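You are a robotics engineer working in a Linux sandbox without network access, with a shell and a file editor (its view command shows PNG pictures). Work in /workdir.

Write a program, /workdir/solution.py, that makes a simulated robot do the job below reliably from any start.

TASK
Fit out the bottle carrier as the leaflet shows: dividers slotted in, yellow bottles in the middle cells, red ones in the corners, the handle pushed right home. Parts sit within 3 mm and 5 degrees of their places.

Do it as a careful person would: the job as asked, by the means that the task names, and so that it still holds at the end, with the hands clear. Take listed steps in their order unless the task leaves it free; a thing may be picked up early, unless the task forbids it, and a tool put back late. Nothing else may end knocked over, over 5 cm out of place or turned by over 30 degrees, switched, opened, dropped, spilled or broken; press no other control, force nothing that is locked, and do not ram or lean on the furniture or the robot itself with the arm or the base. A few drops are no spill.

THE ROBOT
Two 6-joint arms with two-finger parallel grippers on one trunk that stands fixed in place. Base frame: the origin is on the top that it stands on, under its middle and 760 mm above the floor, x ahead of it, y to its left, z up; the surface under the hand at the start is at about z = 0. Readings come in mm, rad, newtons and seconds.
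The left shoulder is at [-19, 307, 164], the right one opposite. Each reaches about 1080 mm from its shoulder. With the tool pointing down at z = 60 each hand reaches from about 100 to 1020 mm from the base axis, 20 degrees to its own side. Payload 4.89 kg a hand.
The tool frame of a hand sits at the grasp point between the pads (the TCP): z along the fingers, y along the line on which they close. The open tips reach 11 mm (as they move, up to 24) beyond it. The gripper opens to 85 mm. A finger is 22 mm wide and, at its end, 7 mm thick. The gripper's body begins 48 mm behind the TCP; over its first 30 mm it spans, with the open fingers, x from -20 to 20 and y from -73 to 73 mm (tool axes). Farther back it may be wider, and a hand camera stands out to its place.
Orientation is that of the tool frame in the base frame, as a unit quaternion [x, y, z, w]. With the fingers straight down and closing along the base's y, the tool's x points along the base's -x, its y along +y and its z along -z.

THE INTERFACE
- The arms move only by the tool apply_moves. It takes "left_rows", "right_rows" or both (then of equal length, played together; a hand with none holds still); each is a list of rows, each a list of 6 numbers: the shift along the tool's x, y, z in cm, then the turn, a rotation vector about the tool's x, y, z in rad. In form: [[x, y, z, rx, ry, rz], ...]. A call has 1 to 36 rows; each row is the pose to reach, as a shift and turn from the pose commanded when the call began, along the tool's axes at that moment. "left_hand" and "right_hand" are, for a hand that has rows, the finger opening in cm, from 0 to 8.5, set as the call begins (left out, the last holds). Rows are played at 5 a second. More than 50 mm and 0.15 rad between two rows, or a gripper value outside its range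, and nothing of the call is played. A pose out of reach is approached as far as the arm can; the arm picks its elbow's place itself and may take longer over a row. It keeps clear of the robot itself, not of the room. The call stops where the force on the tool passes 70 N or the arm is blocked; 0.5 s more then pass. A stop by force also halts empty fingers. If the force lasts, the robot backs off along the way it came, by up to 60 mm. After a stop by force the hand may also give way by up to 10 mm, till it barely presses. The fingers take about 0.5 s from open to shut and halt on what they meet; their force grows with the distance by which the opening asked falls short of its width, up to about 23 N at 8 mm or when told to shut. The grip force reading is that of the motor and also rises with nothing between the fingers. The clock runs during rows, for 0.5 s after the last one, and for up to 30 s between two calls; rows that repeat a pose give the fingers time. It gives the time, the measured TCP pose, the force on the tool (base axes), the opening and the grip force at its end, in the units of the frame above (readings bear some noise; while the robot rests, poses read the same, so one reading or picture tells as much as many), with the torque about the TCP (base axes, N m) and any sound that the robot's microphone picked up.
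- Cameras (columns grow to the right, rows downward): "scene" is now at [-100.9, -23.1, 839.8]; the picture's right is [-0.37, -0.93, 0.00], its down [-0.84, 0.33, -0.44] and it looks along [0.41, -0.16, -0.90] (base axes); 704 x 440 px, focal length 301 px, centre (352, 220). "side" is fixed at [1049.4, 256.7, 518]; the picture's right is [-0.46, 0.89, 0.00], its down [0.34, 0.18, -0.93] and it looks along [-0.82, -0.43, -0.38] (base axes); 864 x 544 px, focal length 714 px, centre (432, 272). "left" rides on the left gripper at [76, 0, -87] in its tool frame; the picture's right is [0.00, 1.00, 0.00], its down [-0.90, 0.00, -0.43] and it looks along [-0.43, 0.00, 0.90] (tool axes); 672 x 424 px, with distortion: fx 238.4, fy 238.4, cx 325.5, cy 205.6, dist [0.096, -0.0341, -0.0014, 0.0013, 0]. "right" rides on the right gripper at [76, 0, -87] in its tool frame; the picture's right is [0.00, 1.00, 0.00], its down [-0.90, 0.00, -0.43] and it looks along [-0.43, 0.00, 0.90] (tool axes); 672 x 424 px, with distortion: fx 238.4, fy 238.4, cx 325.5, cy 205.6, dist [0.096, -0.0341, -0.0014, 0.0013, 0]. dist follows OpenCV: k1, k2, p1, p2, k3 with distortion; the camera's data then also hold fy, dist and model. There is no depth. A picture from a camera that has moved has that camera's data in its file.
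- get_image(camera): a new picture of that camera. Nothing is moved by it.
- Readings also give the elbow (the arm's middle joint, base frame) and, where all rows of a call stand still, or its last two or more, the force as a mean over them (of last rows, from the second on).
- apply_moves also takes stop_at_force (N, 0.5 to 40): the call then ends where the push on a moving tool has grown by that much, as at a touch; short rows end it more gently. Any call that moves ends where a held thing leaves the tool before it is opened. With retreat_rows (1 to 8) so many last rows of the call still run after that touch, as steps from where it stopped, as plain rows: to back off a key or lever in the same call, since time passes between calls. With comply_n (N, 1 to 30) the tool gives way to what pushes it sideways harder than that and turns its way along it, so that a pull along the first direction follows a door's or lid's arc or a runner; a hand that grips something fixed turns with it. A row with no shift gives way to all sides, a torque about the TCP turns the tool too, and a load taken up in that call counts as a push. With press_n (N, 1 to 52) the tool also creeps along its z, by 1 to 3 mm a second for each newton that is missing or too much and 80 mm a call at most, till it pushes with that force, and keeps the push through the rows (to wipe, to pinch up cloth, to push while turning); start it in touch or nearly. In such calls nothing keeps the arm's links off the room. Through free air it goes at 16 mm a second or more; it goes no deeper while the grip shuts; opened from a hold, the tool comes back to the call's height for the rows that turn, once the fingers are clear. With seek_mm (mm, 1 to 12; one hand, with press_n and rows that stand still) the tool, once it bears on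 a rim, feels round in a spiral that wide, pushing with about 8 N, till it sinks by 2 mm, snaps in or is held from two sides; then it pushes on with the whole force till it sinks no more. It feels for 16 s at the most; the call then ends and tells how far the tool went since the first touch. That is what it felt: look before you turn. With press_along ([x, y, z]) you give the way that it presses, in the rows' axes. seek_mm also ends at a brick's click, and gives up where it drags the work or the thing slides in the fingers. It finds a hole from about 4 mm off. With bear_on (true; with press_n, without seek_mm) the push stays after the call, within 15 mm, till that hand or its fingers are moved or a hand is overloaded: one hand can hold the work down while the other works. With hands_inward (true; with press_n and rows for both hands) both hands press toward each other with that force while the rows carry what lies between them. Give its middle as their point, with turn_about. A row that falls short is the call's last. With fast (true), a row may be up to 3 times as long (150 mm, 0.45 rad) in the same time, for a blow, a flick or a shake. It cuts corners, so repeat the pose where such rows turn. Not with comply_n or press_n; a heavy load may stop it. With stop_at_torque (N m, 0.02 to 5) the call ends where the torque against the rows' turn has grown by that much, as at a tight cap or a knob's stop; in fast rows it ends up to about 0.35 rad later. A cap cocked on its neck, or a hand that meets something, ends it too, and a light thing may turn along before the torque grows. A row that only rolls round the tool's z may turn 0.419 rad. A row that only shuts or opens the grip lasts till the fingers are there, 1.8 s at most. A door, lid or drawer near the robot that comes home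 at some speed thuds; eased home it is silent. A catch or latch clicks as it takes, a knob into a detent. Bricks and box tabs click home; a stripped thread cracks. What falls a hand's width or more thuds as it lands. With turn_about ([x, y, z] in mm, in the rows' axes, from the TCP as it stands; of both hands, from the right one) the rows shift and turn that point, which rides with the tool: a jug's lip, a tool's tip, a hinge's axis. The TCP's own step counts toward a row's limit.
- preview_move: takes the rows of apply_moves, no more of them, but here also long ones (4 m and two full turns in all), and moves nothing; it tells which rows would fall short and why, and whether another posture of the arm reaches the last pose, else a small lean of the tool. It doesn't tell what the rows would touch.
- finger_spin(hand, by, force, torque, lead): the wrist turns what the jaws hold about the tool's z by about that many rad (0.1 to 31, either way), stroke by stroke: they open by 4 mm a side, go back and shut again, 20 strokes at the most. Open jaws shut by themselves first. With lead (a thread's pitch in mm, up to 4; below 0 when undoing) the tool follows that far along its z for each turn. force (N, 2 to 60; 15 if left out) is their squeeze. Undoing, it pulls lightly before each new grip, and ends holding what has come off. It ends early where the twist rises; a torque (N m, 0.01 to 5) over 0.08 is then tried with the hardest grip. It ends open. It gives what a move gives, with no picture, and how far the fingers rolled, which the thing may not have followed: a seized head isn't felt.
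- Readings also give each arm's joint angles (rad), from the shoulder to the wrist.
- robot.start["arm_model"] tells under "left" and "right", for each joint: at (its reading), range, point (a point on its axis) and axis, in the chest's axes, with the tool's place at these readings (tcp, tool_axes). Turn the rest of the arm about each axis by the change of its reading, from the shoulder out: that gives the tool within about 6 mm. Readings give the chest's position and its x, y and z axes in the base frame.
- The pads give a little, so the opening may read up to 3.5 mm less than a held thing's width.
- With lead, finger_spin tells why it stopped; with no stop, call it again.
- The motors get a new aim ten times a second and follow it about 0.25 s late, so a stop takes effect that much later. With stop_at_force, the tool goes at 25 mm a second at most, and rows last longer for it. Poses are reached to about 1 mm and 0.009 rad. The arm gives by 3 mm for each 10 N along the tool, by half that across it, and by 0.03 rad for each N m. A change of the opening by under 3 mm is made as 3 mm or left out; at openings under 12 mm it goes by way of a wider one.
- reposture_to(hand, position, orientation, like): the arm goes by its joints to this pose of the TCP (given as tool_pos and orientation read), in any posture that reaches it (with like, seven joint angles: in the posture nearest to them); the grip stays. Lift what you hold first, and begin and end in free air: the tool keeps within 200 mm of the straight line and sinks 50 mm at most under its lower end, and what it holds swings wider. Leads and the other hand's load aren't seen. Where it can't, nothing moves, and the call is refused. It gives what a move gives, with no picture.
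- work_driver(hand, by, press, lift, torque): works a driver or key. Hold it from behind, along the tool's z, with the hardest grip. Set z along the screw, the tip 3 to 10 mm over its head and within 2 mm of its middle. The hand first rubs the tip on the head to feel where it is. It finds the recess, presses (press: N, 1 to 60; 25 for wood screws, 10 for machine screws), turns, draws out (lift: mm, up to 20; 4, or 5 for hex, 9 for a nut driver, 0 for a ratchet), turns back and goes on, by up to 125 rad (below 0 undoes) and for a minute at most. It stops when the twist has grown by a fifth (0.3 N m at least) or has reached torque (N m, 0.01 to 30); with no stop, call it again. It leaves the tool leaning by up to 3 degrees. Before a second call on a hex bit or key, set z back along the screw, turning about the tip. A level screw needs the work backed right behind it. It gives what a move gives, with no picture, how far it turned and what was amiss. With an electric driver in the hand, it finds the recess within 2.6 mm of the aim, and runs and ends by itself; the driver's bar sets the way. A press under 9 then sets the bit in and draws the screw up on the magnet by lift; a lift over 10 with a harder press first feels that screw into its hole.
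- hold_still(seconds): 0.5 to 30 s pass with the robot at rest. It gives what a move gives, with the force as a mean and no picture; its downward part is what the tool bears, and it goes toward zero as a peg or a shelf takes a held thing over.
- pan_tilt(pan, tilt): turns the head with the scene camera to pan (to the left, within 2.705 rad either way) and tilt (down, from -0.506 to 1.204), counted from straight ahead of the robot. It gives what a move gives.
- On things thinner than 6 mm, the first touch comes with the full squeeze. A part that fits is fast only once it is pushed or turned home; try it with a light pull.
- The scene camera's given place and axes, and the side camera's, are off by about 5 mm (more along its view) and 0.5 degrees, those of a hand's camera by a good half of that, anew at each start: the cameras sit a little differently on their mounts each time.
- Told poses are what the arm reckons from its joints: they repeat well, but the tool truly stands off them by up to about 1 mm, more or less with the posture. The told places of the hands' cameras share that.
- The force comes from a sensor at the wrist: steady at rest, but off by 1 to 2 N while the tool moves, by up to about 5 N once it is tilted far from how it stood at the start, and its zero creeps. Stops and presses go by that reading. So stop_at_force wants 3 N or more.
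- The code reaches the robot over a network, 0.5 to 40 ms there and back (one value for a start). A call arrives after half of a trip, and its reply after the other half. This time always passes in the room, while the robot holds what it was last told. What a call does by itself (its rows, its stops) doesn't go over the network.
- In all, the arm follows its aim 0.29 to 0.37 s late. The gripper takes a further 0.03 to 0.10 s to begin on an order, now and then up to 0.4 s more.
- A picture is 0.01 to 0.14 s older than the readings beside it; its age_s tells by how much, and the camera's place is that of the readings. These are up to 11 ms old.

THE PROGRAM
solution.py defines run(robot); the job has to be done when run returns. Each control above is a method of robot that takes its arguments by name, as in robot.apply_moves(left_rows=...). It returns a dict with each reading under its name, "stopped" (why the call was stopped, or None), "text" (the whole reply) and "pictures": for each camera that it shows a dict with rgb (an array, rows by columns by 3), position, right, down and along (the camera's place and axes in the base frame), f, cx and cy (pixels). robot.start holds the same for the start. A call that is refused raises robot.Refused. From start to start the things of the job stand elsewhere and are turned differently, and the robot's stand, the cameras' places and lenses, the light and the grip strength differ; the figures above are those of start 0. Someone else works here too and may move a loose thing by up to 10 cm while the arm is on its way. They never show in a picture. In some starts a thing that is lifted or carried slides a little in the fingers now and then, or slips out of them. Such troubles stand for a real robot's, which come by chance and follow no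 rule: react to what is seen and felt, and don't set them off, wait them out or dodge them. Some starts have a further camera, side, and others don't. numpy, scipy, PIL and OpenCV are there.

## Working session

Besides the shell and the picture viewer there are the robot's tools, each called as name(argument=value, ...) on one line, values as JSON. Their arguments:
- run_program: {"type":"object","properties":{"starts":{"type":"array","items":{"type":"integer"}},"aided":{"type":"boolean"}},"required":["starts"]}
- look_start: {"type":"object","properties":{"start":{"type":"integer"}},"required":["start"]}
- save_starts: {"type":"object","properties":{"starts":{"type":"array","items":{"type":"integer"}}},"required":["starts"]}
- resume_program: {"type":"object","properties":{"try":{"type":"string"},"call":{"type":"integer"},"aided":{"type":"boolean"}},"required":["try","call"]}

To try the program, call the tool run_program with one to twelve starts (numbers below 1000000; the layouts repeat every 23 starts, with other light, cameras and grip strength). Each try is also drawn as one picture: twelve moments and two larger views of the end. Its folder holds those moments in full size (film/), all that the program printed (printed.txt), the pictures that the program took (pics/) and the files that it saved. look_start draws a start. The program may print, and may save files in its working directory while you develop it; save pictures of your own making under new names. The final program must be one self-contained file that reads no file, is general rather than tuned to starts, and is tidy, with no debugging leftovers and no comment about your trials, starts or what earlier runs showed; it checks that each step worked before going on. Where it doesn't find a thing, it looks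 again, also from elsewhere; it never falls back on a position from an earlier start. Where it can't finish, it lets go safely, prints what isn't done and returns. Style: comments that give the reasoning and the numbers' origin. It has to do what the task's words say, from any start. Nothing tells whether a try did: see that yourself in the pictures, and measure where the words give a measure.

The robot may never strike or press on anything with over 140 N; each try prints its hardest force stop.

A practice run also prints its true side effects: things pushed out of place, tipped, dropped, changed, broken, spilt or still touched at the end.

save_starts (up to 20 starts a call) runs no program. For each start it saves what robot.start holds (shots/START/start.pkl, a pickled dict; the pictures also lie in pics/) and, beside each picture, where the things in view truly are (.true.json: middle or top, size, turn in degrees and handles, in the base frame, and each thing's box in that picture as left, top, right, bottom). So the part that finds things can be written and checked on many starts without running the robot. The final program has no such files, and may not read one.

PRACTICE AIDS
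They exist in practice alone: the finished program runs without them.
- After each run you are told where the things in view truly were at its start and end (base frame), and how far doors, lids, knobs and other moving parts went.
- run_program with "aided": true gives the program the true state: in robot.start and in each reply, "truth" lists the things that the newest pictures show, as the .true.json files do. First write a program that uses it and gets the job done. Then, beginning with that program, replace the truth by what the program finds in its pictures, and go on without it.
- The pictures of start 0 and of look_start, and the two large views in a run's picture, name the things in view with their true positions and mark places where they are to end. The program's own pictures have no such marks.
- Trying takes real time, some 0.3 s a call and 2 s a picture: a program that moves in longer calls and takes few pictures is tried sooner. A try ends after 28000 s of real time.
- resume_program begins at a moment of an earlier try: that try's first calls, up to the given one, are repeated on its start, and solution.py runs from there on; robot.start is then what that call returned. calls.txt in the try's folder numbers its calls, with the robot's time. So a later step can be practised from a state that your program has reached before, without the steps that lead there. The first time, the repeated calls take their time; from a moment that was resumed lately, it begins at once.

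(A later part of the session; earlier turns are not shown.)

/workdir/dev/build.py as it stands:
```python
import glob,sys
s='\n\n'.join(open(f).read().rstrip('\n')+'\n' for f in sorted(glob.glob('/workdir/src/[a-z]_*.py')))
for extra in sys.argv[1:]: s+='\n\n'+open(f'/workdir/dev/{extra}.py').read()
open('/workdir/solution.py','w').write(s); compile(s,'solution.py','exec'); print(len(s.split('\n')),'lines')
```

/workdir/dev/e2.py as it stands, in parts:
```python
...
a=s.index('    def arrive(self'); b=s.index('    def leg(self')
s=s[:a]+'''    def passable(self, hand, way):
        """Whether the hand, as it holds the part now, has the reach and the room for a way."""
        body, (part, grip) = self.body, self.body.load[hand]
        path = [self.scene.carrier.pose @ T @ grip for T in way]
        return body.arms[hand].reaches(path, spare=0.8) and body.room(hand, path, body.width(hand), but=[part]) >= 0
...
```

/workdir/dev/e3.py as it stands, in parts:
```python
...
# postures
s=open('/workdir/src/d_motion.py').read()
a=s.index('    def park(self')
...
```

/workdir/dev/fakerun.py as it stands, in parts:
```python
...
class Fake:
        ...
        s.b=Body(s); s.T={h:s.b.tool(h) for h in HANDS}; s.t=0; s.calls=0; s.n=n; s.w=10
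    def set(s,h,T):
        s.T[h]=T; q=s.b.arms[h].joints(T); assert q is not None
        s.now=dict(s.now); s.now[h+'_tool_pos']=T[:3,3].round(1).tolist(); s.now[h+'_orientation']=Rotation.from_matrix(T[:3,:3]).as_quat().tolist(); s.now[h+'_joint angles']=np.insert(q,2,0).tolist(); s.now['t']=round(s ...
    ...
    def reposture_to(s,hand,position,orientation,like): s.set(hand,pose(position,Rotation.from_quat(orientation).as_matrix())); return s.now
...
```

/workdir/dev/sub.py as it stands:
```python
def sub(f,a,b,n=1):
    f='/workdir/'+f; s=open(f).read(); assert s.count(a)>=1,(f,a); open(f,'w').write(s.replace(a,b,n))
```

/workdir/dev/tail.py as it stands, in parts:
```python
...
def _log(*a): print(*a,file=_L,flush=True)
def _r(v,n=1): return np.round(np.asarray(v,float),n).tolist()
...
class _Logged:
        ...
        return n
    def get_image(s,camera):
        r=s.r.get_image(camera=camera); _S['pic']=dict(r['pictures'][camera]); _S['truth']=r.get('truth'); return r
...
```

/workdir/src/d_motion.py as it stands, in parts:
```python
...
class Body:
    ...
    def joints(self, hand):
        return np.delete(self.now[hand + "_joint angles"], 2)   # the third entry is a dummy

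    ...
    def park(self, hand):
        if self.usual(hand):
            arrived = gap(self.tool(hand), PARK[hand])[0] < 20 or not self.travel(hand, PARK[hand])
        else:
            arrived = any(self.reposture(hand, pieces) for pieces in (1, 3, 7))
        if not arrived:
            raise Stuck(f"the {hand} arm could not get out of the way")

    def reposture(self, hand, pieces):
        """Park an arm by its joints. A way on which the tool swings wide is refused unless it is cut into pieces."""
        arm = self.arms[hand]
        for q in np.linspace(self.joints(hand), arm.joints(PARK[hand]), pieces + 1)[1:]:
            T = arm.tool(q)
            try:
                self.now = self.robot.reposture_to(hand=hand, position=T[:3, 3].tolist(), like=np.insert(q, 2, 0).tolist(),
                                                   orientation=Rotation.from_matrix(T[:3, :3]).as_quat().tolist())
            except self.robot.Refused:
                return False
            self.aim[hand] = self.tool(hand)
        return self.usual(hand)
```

```bash
cd /workdir/dev; python - <<'E'
from sub import sub
sub('src/d_motion.py','for pieces in (1, 3, 7))','for pieces in (7, 5, 3, 1))')
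sub('src/d_motion.py','''"""Park an arm by its joints. A way on which the tool swings wide is refused unless it is cut into pieces."""''','''"""Park an arm by turning its joints evenly, which lifts all of it away from the table.

        In one piece the tool would swing wider than the controller allows."""''')
E
grep -h -B3 "left the tool" ../runs/0*/log.txt | grep "^  [lr] t" | cut -c1-210 | tail -60; grep -l "left the tool" ../runs/0*/log.txt; grep ">>>" ../runs/030*/log.txt | grep -v handle | cut -c1-160
```

```text
  r t564.0 n8 f8.0 p[222.3, -498.0, 177.6] F[0.4, -0.1, 0.0] M[0.02, 0.08, 0.02] w52.5 take<fetch<_step 
  r t565.7 n4 f p[222.4, -497.9, 177.8] F[-0.1, 0.2, 3.2] M[0.11, -0.01, 0.0] w26.5 grip<shut<take 
  r t567.5 n7 f p[222.6, -498.0, 217.0] F[-0.1, -0.3, -0.4] M[0.06, 0.01, -0.02] w0.0 lift<fetch<_step stopped in row 7 (right hand): the held thing left the tool; the commanded pose is now the measured one
  l t147.8 n8 f8.0 p[295.6, 120.8, 112.0] F[0.5, -0.6, 0.5] M[0.08, 0.05, -0.02] w34.8 take<_step 
  l t149.5 n4 f p[295.7, 120.8, 112.1] F[0.8, -0.6, 1.2] M[0.09, 0.06, -0.04] w5.9 grip<shut<take 
  l t151.6 n7 f p[295.0, 120.7, 152.7] F[0.9, -0.8, -0.6] M[0.1, 0.15, -0.03] w5.9 take<_step 
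  l t154.3 n10 f p[295.2, 120.9, 334.5] F[0.0, -1.4, 0.2] M[0.16, 0.0, -0.07] w0.0 take<_step heard: thud stopped in row 10 (left hand): the held thing left the tool; the commanded pose is now the measured one
  r t430.6 n8 f8.0 p[222.2, -249.8, 176.4] F[-0.3, 0.2, 0.3] M[-0.04, -0.04, 0.0] w52.2 take<_step 
  r t432.3 n4 f p[221.8, -249.3, 176.6] F[-0.9, 0.8, -0.2] M[0.19, -0.05, 0.02] w26.6 grip<shut<take 
  r t433.9 n7 f p[222.1, -249.9, 215.3] F[0.0, 0.1, 0.0] M[-0.02, 0.0, 0.0] w0.0 take<_step stopped in row 6 (right hand): the held thing left the tool; the commanded pose is now the measured one
  r t314.9 n4 f p[318.0, -495.5, 177.2] F[-1.1, -0.1, 1.0] M[0.09, -0.02, 0.02] w26.7 grip<shut<take 
  r t316.9 n7 f p[319.1, -494.7, 216.3] F[-0.4, -0.7, -4.6] M[0.09, -0.03, 0.01] w26.7 take<_step 
  r t319.5 n10 f p[318.7, -495.2, 400.8] F[-0.4, -1.1, -4.6] M[0.18, -0.03, 0.0] w26.7 take<_step 
  r t324.3 n22 f p[208.5, -120.9, 400.8] F[-0.6, -0.3, -0.7] M[0.05, -0.07, 0.02] w0.0 travel<carry<arrive stopped in row 20 (right hand): the held thing left the tool; the commanded pose is now the measured on
  l t237.8 n8 f8.0 p[277.9, 171.0, 112.0] F[-0.5, -1.1, 1.0] M[0.19, -0.15, -0.09] w34.8 take<_step 
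  l t239.5 n4 f p[277.9, 171.0, 112.0] F[-0.3, -1.1, 0.7] M[0.18, -0.1, -0.1] w6.0 grip<shut<take 
  l t241.6 n7 f p[277.6, 171.2, 151.3] F[-0.7, -1.2, 0.2] M[0.19, -0.18, -0.13] w6.0 take<_step 
  l t258.5 n24 f20.0 p[401.5, -91.5, 190.1] F[-0.3, -1.4, 0.3] M[0.22, -0.09, -0.14] w0.0 travel<carry<arrive stopped in row 24 (left hand): the held thing left the tool; the commanded pose is now the measured 
  r t286.8 n7 f p[412.4, -159.5, 66.7] F[-3.2, -0.7, -2.3] M[0.18, -0.13, -0.08] w54.1 trial<_run 
  r t289.0 n10 f p[413.1, -159.1, 143.4] F[-2.4, -0.3, -1.2] M[0.12, -0.12, -0.02] w0.0 trial<_run heard: thud stopped in row 9 (right hand): the held thing left the tool; the commanded pose is now the measured
  r t522.5 n6 f5 p[400.7, -114.7, 24.9] F[-2.4, 1.5, -0.8] M[-0.19, -0.16, 0.35] w60.1 reach<take<turn_over stopped in row 5 (right hand): TOUCH
  r t524.2 n4 f p[400.7, -114.6, 25.2] F[-2.4, 1.4, -0.6] M[-0.19, -0.16, 0.33] w54.1 grip<shut<take 
  r t526.4 n7 f p[400.7, -114.9, 65.0] F[-2.3, 0.9, -1.8] M[-0.19, -0.1, 0.32] w54.1 take<turn_over<stand_up 
  r t528.6 n36 f20.0 p[400.8, -114.8, 103.0] F[-2.3, 1.8, -1.2] M[-0.27, -0.13, 0.35] w43.2 travel<carry<set_down stopped in row 3 (right hand): the held thing left the tool; the commanded pose is now the measu
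  l t244.9 n8 f8.0 p[291.5, 167.8, 112.3] F[-0.5, 0.1, -1.0] M[0.01, 0.01, 0.02] w34.6 reach<take<_step 
  l t246.5 n4 f p[291.5, 167.8, 112.3] F[-0.4, 0.2, -0.7] M[0.02, 0.0, 0.03] w5.9 grip<shut<take 
  l t248.6 n7 f p[291.1, 168.0, 151.6] F[-0.1, -0.1, -1.8] M[0.06, 0.08, -0.03] w5.9 take<_step 
  l t253.0 n20 f20.0 p[364.4, 107.4, 152.1] F[-0.6, 0.1, -1.3] M[-0.02, 0.01, 0.0] w0.0 travel<carry<arrive stopped in row 5 (left hand): the held thing left the tool; the commanded pose is now the measured one
  l t146.8 n8 f8.0 p[292.8, 165.4, 111.7] F[0.2, 0.2, -1.9] M[0.02, 0.16, 0.07] w34.7 reach<take<_step 
  l t148.4 n4 f p[292.8, 165.4, 111.7] F[0.0, 0.7, -1.6] M[-0.05, 0.15, 0.08] w5.9 grip<shut<take 
  l t150.4 n7 f p[292.4, 164.3, 150.8] F[1.1, 0.2, -2.1] M[0.0, 0.26, 0.05] w5.9 take<_step 
  l t154.3 n24 f20.0 p[366.7, 132.5, 151.0] F[0.2, 0.6, -2.6] M[-0.06, 0.22, 0.09] w0.0 travel<carry<arrive stopped in row 5 (left hand): the held thing left the tool; the commanded pose is now the measured one
../runs/015_start6/log.txt
../runs/018_start38/log.txt
../runs/019_start30/log.txt
../runs/022_start6/log.txt
../runs/024_start6/log.txt
../runs/027_start6/log.txt
../runs/030_start59/log.txt
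../runs/031_start88/log.txt
../runs/030_start59/log.txt:>>> The short divider: it slipped from the fingers. Looking again.
../runs/030_start59/log.txt:>>> The short divider: the fingers did not close on it. Looking again.
../runs/030_start59/log.txt:>>> The carrier is fitted out.
../runs/030_start64/log.txt:>>> The red bottle: the carrier is not where it was. Looking again.
```

```bash
cd /workdir/dev; (python fakerun.py 0 3 6 7 75 84 > f1.txt 2>&1 &  python fakerun.py 15 153 113 21 4 > f2.txt 2>&1; wait); cat f1.txt f2.txt; python build.py tail
```

```text
0 t 562 calls 155 cpu 11 lL8/15 sL5/25 sL6/25 sL6/25 bR11/20 bR12/0 bR12/0 bR12/0 bR10/20 bR10/10 hL6/8 hL12/0 The carrier is fitted out. | 
3 t 562 calls 155 cpu 10 lL8/15 sL6/25 sL5/25 sL6/25 bR10/20 bR12/0 bR12/0 bR12/0 bR9/20 bR10/20 hL6/8 hL12/0 The carrier is fitted out. | 
6 t 606 calls 166 cpu 13 lL8/15 sL5/25 sL6/25 sL6/25 bR10/20 bR12/0 bR12/0 bR11/20 bR11/10 bR0/37 bR12/0 hL6/8 hL12/0 The carrier is fitted out. | 
Traceback (most recent call last):
  File "/workdir/dev/fakerun.py", line 72, in <module>
    with contextlib.redirect_stdout(o): run(f)
                                        ~~~^^^
  File "/workdir/src/i_job.py", line 405, in run
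    job.scene.survey(first=True)
    ~~~~~~~~~~~~~~~~^^^^^^^^^^^^
  File "/workdir/dev/fakerun.py", line 32, in survey
    self.look_down(); self.things+=th; self.carrier=[t for t in th if t.kind=='carrier'][0]; self.move_carrier(self.carrier.pose)
    ~~~~~~~~~~~~~~^^
  File "/workdir/src/g_scene.py", line 106, in look_down
    self.body.park(hand)
    ~~~~~~~~~~~~~~^^^^^^
  File "/workdir/src/d_motion.py", line 225, in park
    arrived = any(self.reposture(hand, pieces) for pieces in (7, 5, 3, 1))
  File "/workdir/src/d_motion.py", line 225, in <genexpr>
    arrived = any(self.reposture(hand, pieces) for pieces in (7, 5, 3, 1))
                  ~~~~~~~~~~~~~~^^^^^^^^^^^^^^
  File "/workdir/src/d_motion.py", line 237, in reposture
    self.now = self.robot.reposture_to(hand=hand, position=T[:3, 3].tolist(), like=np.insert(q, 2, 0).tolist(),
               ~~~~~~~~~~~~~~~~~~~~~~~^^^^^^^^^^^^^^^^^^^^^^^^^^^^^^^^^^^^^^^^^^^^^^^^^^^^^^^^^^^^^^^^^^^^^^^^^
  File "/workdir/dev/fakerun.py", line 22, in reposture_to
    def reposture_to(s,hand,position,orientation,like): s.set(hand,pose(position,Rotation.from_quat(orientation).as_matrix())); return s.now
                                                        ~~~~~^^^^^^^^^^^^^^^^^^^^^^^^^^^^^^^^^^^^^^^^^^^^^^^^^^^^^^^^^^^^^^^^^
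  File "/workdir/dev/fakerun.py", line 11, in set
    s.T[h]=T; q=s.b.arms[h].joints(T); assert q is not None
                                              ^^^^^^^^^^^^^
AssertionError
15 t 587 calls 166 cpu 14 lL7/15 sL5/25 sL6/25 sL6/25 bR12/10 bR12/0 bR12/0 bR10/20 bR12/0 bR10/30 bL12/0 hL7/10 hL12/0 The carrier is fitted out. | 
153 t 586 calls 166 cpu 15 lL7/15 sL5/25 sL6/25 sL6/25 bR12/10 bR12/0 bR12/0 bR10/20 bR12/0 bR10/30 bL12/0 hL7/10 hL12/0 The carrier is fitted out. | 
113 t 567 calls 154 cpu 9 lL8/15 sL5/25 sL6/25 sL6/25 bR10/20 bR12/0 bR12/0 bR12/0 bR9/20 bR10/20 hL6/0 hL12/0 The carrier is fitted out. | 
21 t 565 calls 154 cpu 9 lL8/15 sL5/25 sL6/25 sL6/25 bR10/20 bR12/0 bR12/0 bR12/0 bR9/20 bR10/20 hL6/0 hL12/0 The carrier is fitted out. | 
4 t 566 calls 156 cpu 11 lL8/15 sL6/25 sL5/25 sL6/25 bR10/30 bR11/10 bR12/0 bR12/0 bR9/20 bR10/20 hL6/0 hL12/0 The carrier is fitted out. | 
1951 lines
```

```bash
cd /workdir/dev; python - <<'E'
from sub import sub
sub('dev/fakerun.py',"def set(s,h,T):\n        s.T[h]=T; q=s.b.arms[h].joints(T);","def set(s,h,T,q=None):\n        s.T[h]=T; q=s.b.arms[h].joints(T) if q is None else q;")
sub('dev/fakerun.py',"Rotation.from_quat(orientation).as_matrix())); return s.now","Rotation.from_quat(orientation).as_matrix()),np.delete(like,2)); return s.now")
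sub('dev/tail.py',"    def get_image(s,camera):","""    def reposture_to(s,**a):
        try: n=s.r.reposture_to(**a)
        except s.Refused as e: _log('REPOSTURE refused',e); raise
        h=a['hand']; _log('REPOSTURE',h,n['t'],n[h+'_tool_pos'],n[h+'_joint angles'],_r(a['like'],2),n['stopped']); return n
    def get_image(s,camera):""")
E
python fakerun.py 7 84; python build.py tail; rm -rf ../runs/030_start5[2678] ../runs/030_start6[0-35-7]
```

```text
7 t 560 calls 154 cpu 9 lL8/15 sL5/25 sL6/25 sL6/25 bR11/20 bR12/0 bR12/0 bR12/0 bR9/20 bR10/20 hL6/0 hL12/0 The carrier is fitted out. | 
84 t 587 calls 166 cpu 13 lL7/15 sL5/25 sL6/25 sL6/25 bR12/10 bR12/0 bR12/0 bR10/20 bR12/0 bR10/30 bL12/0 hL7/10 hL12/0 The carrier is fitted out. | 
1955 lines
```

run_program(starts=[75,84,153,113,121,107,100,101], aided=true)

```text
start 75: the program ran to its end; ended at 710 s after 272 calls; force stops 0; side effects: none; picture: runs/036_start75/film.png
truly, at the start (base frame, mm): long divider middle [376.0, 159.0, 52.0], turned -92.0 degrees; short divider middle [253.0, 173.0, 60.0], turned -2.0 degrees; short divider middle [250.0, 83.0, 60.0], turned -2.0 degrees; carrier handle middle [149.0, 164.0, 31.0], turned 178.0 degrees; small red bottle middle [318.0, -409.0, 97.0], turned -107.0 degrees; small yellow bottle middle [304.0, -496.0, 97.0], turned -94.0 degrees; small red bottle middle [436.0, -365.0, 28.0], turned -162.0 degrees; small red bottle middle [223.0, -498.0, 97.0], turned -107.0 degrees; small yellow bottle middle [224.0, -321.0, 97.0], turned -90.0 degrees; small red bottle middle [224.0, -409.0, 97.0], turned -73.0 degrees; bottle carrier middle [225.0, -117.0, 110.0], turned -90.0 degrees; bottle board middle [270.0, -409.0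, 7.0], turned -90.0 degrees; divider board middle [271.0, 162.0, 19.0], turned -92.0 degrees; glass middle [606.0, 121.0, 45.0], turned 166.0 degrees
truly, at the end (base frame, mm): long divider middle [225.0, -116.0, 46.0], turned -90.0 degrees; short divider middle [225.0, -83.0, 54.0], turned 0.0 degrees; short divider middle [225.0, -149.0, 54.0], turned 0.0 degrees; carrier handle middle [225.0, -119.0, 199.0], turned 180.0 degrees; small red bottle middle [193.0, -181.0, 91.0], turned -62.0 degrees; small yellow bottle middle [191.0, -117.0, 91.0], turned -19.0 degrees; small red bottle middle [258.0, -51.0, 91.0], turned -177.0 degrees; small red bottle middle [192.0, -50.0, 91.0], turned -122.0 degrees; small yellow bottle middle [258.0, -116.0, 91.0], turned -45.0 degrees; small red bottle middle [257.0, -181.0, 91.0], turned -14.0 degrees
The carrier is fitted out.

start 84: the program ran to its end; ended at 820 s after 328 calls; force stops 0; side effects: none; picture: runs/036_start84/film.png
truly, at the start (base frame, mm): long divider middle [393.0, 201.0, 52.0], turned -90.0 degrees; short divider middle [270.0, 211.0, 60.0], turned 0.0 degrees; short divider middle [270.0, 121.0, 60.0], turned 0.0 degrees; carrier handle middle [166.0, 199.0, 31.0], turned -180.0 degrees; small red bottle middle [317.0, -337.0, 97.0], turned -107.0 degrees; small yellow bottle middle [317.0, -424.0, 97.0], turned -90.0 degrees; small red bottle middle [364.0, -137.0, 28.0], turned 139.0 degrees; small red bottle middle [234.0, -454.0, 97.0], turned -159.0 degrees; small yellow bottle middle [223.0, -249.0, 97.0], turned -90.0 degrees; small red bottle middle [223.0, -337.0, 97.0], turned -73.0 degrees; bottle carrier leaflet middle [548.0, -391.0, 133.0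], turned -90.0 degrees; glass middle [609.0, 157.0, 45.0], turned -172.0 degrees; water carafe middle [610.0, 278.0, 105.0], turned 180.0 degrees; bottle board middle [270.0, -337.0, 7.0], turned -90.0 degrees; bottle carrier middle [224.0, -66.0, 110.0], turned -90.0 degrees; divider board middle [288.0, 201.0, 19.0], turned -90.0 degrees
truly, at the end (base frame, mm): long divider middle [225.0, -65.0, 46.0], turned -90.0 degrees; short divider middle [225.0, -32.0, 54.0], turned 0.0 degrees; short divider middle [225.0, -98.0, 54.0], turned 0.0 degrees; carrier handle middle [225.0, -67.0, 200.0], turned 180.0 degrees; small red bottle middle [191.0, -129.0, 91.0], turned -62.0 degrees; small yellow bottle middle [191.0, -67.0, 91.0], turned -30.0 degrees; small red bottle middle [259.0, 3.0, 91.0], turned -105.0 degrees; small red bottle middle [258.0, -129.0, 91.0], turned -129.0 degrees; small yellow bottle middle [258.0, -65.0, 91.0], turned -60.0 degrees; small red bottle middle [192.0, 1.0, 91.0], turned -18.0 degrees
The handle: it is not in its place. Looking again.
The carrier is fitted out.

start 153: the program ran to its end; ended at 705 s after 274 calls; force stops 0; side effects: none; picture: runs/036_start153/film.png
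truly, at the start (base frame, mm): long divider middle [393.0, 201.0, 52.0], turned -90.0 degrees; short divider middle [270.0, 211.0, 60.0], turned 0.0 degrees; short divider middle [270.0, 121.0, 60.0], turned 0.0 degrees; carrier handle middle [166.0, 199.0, 31.0], turned -180.0 degrees; small red bottle middle [317.0, -337.0, 97.0], turned -107.0 degrees; small yellow bottle middle [317.0, -424.0, 97.0], turned -90.0 degrees; small red bottle middle [364.0, -137.0, 28.0], turned 139.0 degrees; small red bottle middle [234.0, -454.0, 97.0], turned -159.0 degrees; small yellow bottle middle [223.0, -249.0, 97.0], turned -90.0 degrees; small red bottle middle [223.0, -337.0, 97.0], turned -73.0 degrees; bottle carrier leaflet middle [548.0, -391.0, 133.0], turned -90.0 degrees; glass middle [609.0, 157.0, 45.0], turned -172.0 degrees; water carafe middle [610.0, 278.0, 105.0], turned 180.0 degrees; bottle board middle [270.0, -337.0, 7.0], turned -90.0 degrees; bottle carrier middle [224.0, -66.0, 110.0], turned -90.0 degrees; divider board middle [288.0, 201.0, 19.0], turned -90.0 degrees
truly, at the end (base frame, mm): long divider middle [224.0, -66.0, 46.0], turned -90.0 degrees; short divider middle [224.0, -33.0, 54.0], turned 0.0 degrees; short divider middle [224.0, -99.0, 54.0], turned 0.0 degrees; carrier handle middle [224.0, -69.0, 200.0], turned 180.0 degrees; small red bottle middle [190.0, -130.0, 91.0], turned -63.0 degrees; small yellow bottle middle [190.0, -68.0, 91.0], turned -31.0 degrees; small red bottle middle [258.0, -1.0, 91.0], turned -106.0 degrees; small red bottle middle [257.0, -130.0, 91.0], turned -129.0 degrees; small yellow bottle middle [258.0, -67.0, 91.0], turned -60.0 degrees; small red bottle middle [192.0, 2.0, 91.0], turned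 -16.0 degrees
The carrier is fitted out.

start 113: the program ran to its end; ended at 689 s after 255 calls; force stops 0; side effects: none; picture: runs/036_start113/film.png
truly, at the start (base frame, mm): long divider middle [372.0, 178.0, 52.0], turned -80.0 degrees; short divider middle [249.0, 167.0, 60.0], turned 10.0 degrees; short divider middle [264.0, 78.0, 60.0], turned 10.0 degrees; carrier handle middle [149.0, 138.0, 31.0], turned -170.0 degrees; small red bottle middle [307.0, -403.0, 97.0], turned -110.0 degrees; small yellow bottle middle [320.0, -496.0, 97.0], turned 143.0 degrees; small red bottle middle [329.0, -294.0, 97.0], turned -175.0 degrees; small red bottle middle [209.0, -487.0, 97.0], turned -110.0 degrees; small yellow bottle middle [217.0, -311.0, 97.0], turned -93.0 degrees; small red bottle middle [213.0, -399.0, 97.0], turned -76.0 degrees; bottle carrier middle [225.0, -117.0, 110.0], turned -90.0 degrees; glass middle [585.0, 81.0, 45.0], turned 159.0 degrees; bottle board middle [260.0, -401.0, 7.0], turned -93.0 degrees; divider board middle [268.0, 160.0, 19.0], turned -80.0 degrees; water carafe middle [610.0, 228.0, 105.0], turned -180.0 degrees
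truly, at the end (base frame, mm): long divider middle [225.0, -116.0, 46.0], turned -90.0 degrees; short divider middle [225.0, -149.0, 54.0], turned 0.0 degrees; short divider middle [225.0, -83.0, 54.0], turned 0.0 degrees; carrier handle middle [225.0, -119.0, 200.0], turned -180.0 degrees; small red bottle middle [259.0, -180.0, 91.0], turned -64.0 degrees; small yellow bottle middle [192.0, -116.0, 91.0], turned -158.0 degrees; small red bottle middle [192.0, -182.0, 91.0], turned -160.0 degrees; small red bottle middle [258.0, -52.0, 91.0], turned -124.0 degrees; small yellow bottle middle [258.0, -116.0, 91.0], turned -46.0 degrees; small red bottle middle [192.0, -52.0, 91.0], turned 180.0 degrees
The carrier is fitted out.

start 121: the program ran to its end; ended at 740 s after 281 calls; force stops 0; side effects: none; picture: runs/036_start121/film.png
truly, at the start (base frame, mm): long divider middle [376.0, 159.0, 52.0], turned -92.0 degrees; short divider middle [253.0, 173.0, 60.0], turned -2.0 degrees; short divider middle [250.0, 83.0, 60.0], turned -2.0 degrees; carrier handle middle [149.0, 164.0, 31.0], turned 178.0 degrees; small red bottle middle [318.0, -409.0, 97.0], turned -107.0 degrees; small yellow bottle middle [304.0, -496.0, 97.0], turned -94.0 degrees; small red bottle middle [436.0, -365.0, 28.0], turned -162.0 degrees; small red bottle middle [223.0, -498.0, 97.0], turned -107.0 degrees; small yellow bottle middle [224.0, -321.0, 97.0], turned -90.0 degrees; small red bottle middle [224.0, -409.0, 97.0], turned -73.0 degrees; bottle carrier leaflet middle [561.0, -445.0, 133.0], turned -89.0 degrees; bottle board middle [270.0, -409.0, 7.0], turned -90.0 degrees; bottle carrier middle [225.0, -117.0, 110.0], turned -90.0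 degrees; divider board middle [271.0, 162.0, 19.0], turned -92.0 degrees; glass middle [606.0, 121.0, 45.0], turned 166.0 degrees; water carafe middle [610.0, 228.0, 105.0], turned 180.0 degrees
truly, at the end (base frame, mm): long divider middle [225.0, -115.0, 46.0], turned -90.0 degrees; short divider middle [225.0, -82.0, 54.0], turned 0.0 degrees; short divider middle [225.0, -148.0, 54.0], turned 0.0 degrees; carrier handle middle [225.0, -119.0, 199.0], turned 180.0 degrees; small red bottle middle [193.0, -181.0, 91.0], turned -63.0 degrees; small yellow bottle middle [192.0, -115.0, 91.0], turned -19.0 degrees; small red bottle middle [258.0, -50.0, 91.0], turned -177.0 degrees; small red bottle middle [193.0, -49.0, 91.0], turned -123.0 degrees; small yellow bottle middle [259.0, -115.0, 91.0], turned -46.0 degrees; small red bottle middle [258.0, -180.0, 91.0], turned -13.0 degrees
The short divider: it is not where it was. Looking again.
The carrier is fitted out.

start 107: the program ran to its end; ended at 826 s after 314 calls; force stops 0; side effects: none; picture: runs/036_start107/film.png
truly, at the start (base frame, mm): long divider middle [393.0, 201.0, 52.0], turned -90.0 degrees; short divider middle [270.0, 211.0, 60.0], turned 0.0 degrees; short divider middle [270.0, 121.0, 60.0], turned 0.0 degrees; carrier handle middle [166.0, 199.0, 31.0], turned -180.0 degrees; small red bottle middle [317.0, -337.0, 97.0], turned -107.0 degrees; small yellow bottle middle [317.0, -424.0, 97.0], turned -90.0 degrees; small red bottle middle [364.0, -137.0, 28.0], turned 139.0 degrees; small red bottle middle [234.0, -454.0, 97.0], turned -159.0 degrees; small yellow bottle middle [223.0, -249.0, 97.0], turned -90.0 degrees; small red bottle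 middle [223.0, -337.0, 97.0], turned -73.0 degrees; bottle carrier leaflet middle [548.0, -391.0, 133.0], turned -90.0 degrees; glass middle [609.0, 157.0, 45.0], turned -172.0 degrees; water carafe middle [610.0, 278.0, 105.0], turned 180.0 degrees; bottle board middle [270.0, -337.0, 7.0], turned -90.0 degrees; bottle carrier middle [224.0, -66.0, 110.0], turned -90.0 degrees; divider board middle [288.0, 201.0, 19.0], turned -90.0 degrees
truly, at the end (base frame, mm): long divider middle [224.0, -66.0, 46.0], turned -90.0 degrees; short divider middle [224.0, -33.0, 54.0], turned 0.0 degrees; short divider middle [224.0, -99.0, 54.0], turned 0.0 degrees; carrier handle middle [224.0, -69.0, 199.0], turned 180.0 degrees; small red bottle middle [191.0, -131.0, 91.0], turned -63.0 degrees; small yellow bottle middle [189.0, -68.0, 91.0], turned -31.0 degrees; small red bottle middle [259.0, 2.0, 91.0], turned -105.0 degrees; small red bottle middle [257.0, -132.0, 91.0], turned -129.0 degrees; small yellow bottle middle [258.0, -67.0, 91.0], turned -60.0 degrees; small red bottle middle [192.0, 0.0, 91.0], turned -17.0 degrees
The handle: it did not go into its opening. Looking again.
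The carrier is fitted out.

start 100: the program ran to its end; ended at 713 s after 277 calls; force stops 0; side effects: none; picture: runs/036_start100/film.png
truly, at the start (base frame, mm): long divider middle [390.0, 268.0, 52.0], turned -91.0 degrees; short divider middle [267.0, 280.0, 60.0], turned -1.0 degrees; short divider middle [266.0, 190.0, 60.0], turned -1.0 degrees; carrier handle middle [164.0, 270.0, 31.0], turned 179.0 degrees; small red bottle middle [309.0, -303.0, 97.0], turned -105.0 degrees; small yellow bottle middle [311.0, -392.0, 97.0], turned -89.0 degrees; small red bottle middle [286.0, -207.0, 97.0], turned -170.0 degrees; small red bottle middle [197.0, -394.0, 97.0], turned 160.0 degrees; small yellow bottle middle [213.0, -218.0, 97.0], turned -89.0 degrees; small red bottle middle [215.0, -306.0, 97.0], turned -72.0 degrees; glass middle [556.0, 220.0, 45.0], turned 163.0 degrees; bottle carrier leaflet middle [551.0, -374.0, 133.0], turned -92.0 degrees; water carafe middle [610.0, 328.0, 105.0], turned 180.0 degrees; divider board middle [285.0, 269.0, 19.0], turned -91.0 degrees; bottle carrier middle [225.0, -17.0, 110.0], turned -90.0 degrees
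truly, at the end (base frame, mm): long divider middle [225.0, -17.0, 46.0], turned -90.0 degrees; short divider middle [225.0, 16.0, 54.0], turned 0.0 degrees; short divider middle [225.0, -50.0, 54.0], turned 0.0 degrees; carrier handle middle [225.0, -20.0, 199.0], turned 180.0 degrees; small red bottle middle [191.0, -83.0, 91.0], turned -63.0 degrees; small yellow bottle middle [193.0, -16.0, 91.0], turned -26.0 degrees; small red bottle middle [258.0, -82.0, 91.0], turned -155.0 degrees; small red bottle middle [258.0, 47.0, 91.0], turned 56.0 degrees; small yellow bottle middle [257.0, -18.0, 91.0], turned -73.0 degrees; small red bottle middle [191.0, 50.0, 91.0], turned -13.0 degrees
The yellow bottle: it slipped from the fingers. Looking again.
The carrier is fitted out.

start 101: the program ran to its end; ended at 848 s after 348 calls; force stops 0; side effects: none; picture: runs/036_start101/film.png
truly, at the start (base frame, mm): long divider middle [410.0, 253.0, 52.0], turned -90.0 degrees; short divider middle [287.0, 263.0, 60.0], turned 0.0 degrees; short divider middle [287.0, 173.0, 60.0], turned 0.0 degrees; carrier handle middle [183.0, 252.0, 31.0], turned 180.0 degrees; small red bottle middle [317.0, -287.0, 97.0], turned -107.0 degrees; small yellow bottle middle [317.0, -375.0, 97.0], turned -90.0 degrees; small red bottle middle [317.0, -199.0, 97.0], turned -73.0 degrees; small red bottle middle [223.0, -375.0, 97.0], turned -107.0 degrees; small yellow bottle middle [223.0, -199.0, 97.0], turned -90.0 degrees; small red bottle middle [223.0, -287.0, 97.0], turned -73.0 degrees; bottle carrier leaflet middle [549.0, -383.0, 133.0], turned -91.0 degrees; glass middle [558.0, 212.0, 45.0], turned 167.0 degrees; water carafe middle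 [610.0, 328.0, 105.0], turned 180.0 degrees; bottle board middle [270.0, -287.0, 7.0], turned -90.0 degrees; divider board middle [305.0, 253.0, 19.0], turned -90.0 degrees
truly, at the end (base frame, mm): long divider middle [225.0, 24.0, 46.0], turned -91.0 degrees; short divider middle [226.0, 57.0, 54.0], turned -1.0 degrees; short divider middle [224.0, -9.0, 54.0], turned -1.0 degrees; carrier handle middle [225.0, 21.0, 199.0], turned 179.0 degrees; small red bottle middle [190.0, -39.0, 91.0], turned -78.0 degrees; small yellow bottle middle [191.0, 26.0, 91.0], turned -34.0 degrees; small red bottle middle [258.0, -41.0, 91.0], turned -59.0 degrees; small red bottle middle [194.0, 90.0, 91.0], turned 147.0 degrees; small yellow bottle middle [259.0, 23.0, 91.0], turned -79.0 degrees; small red bottle middle [261.0, 91.0, 91.0], turned -29.0 degrees
The handle: it is not in its place. Looking again.
The carrier is fitted out.
```

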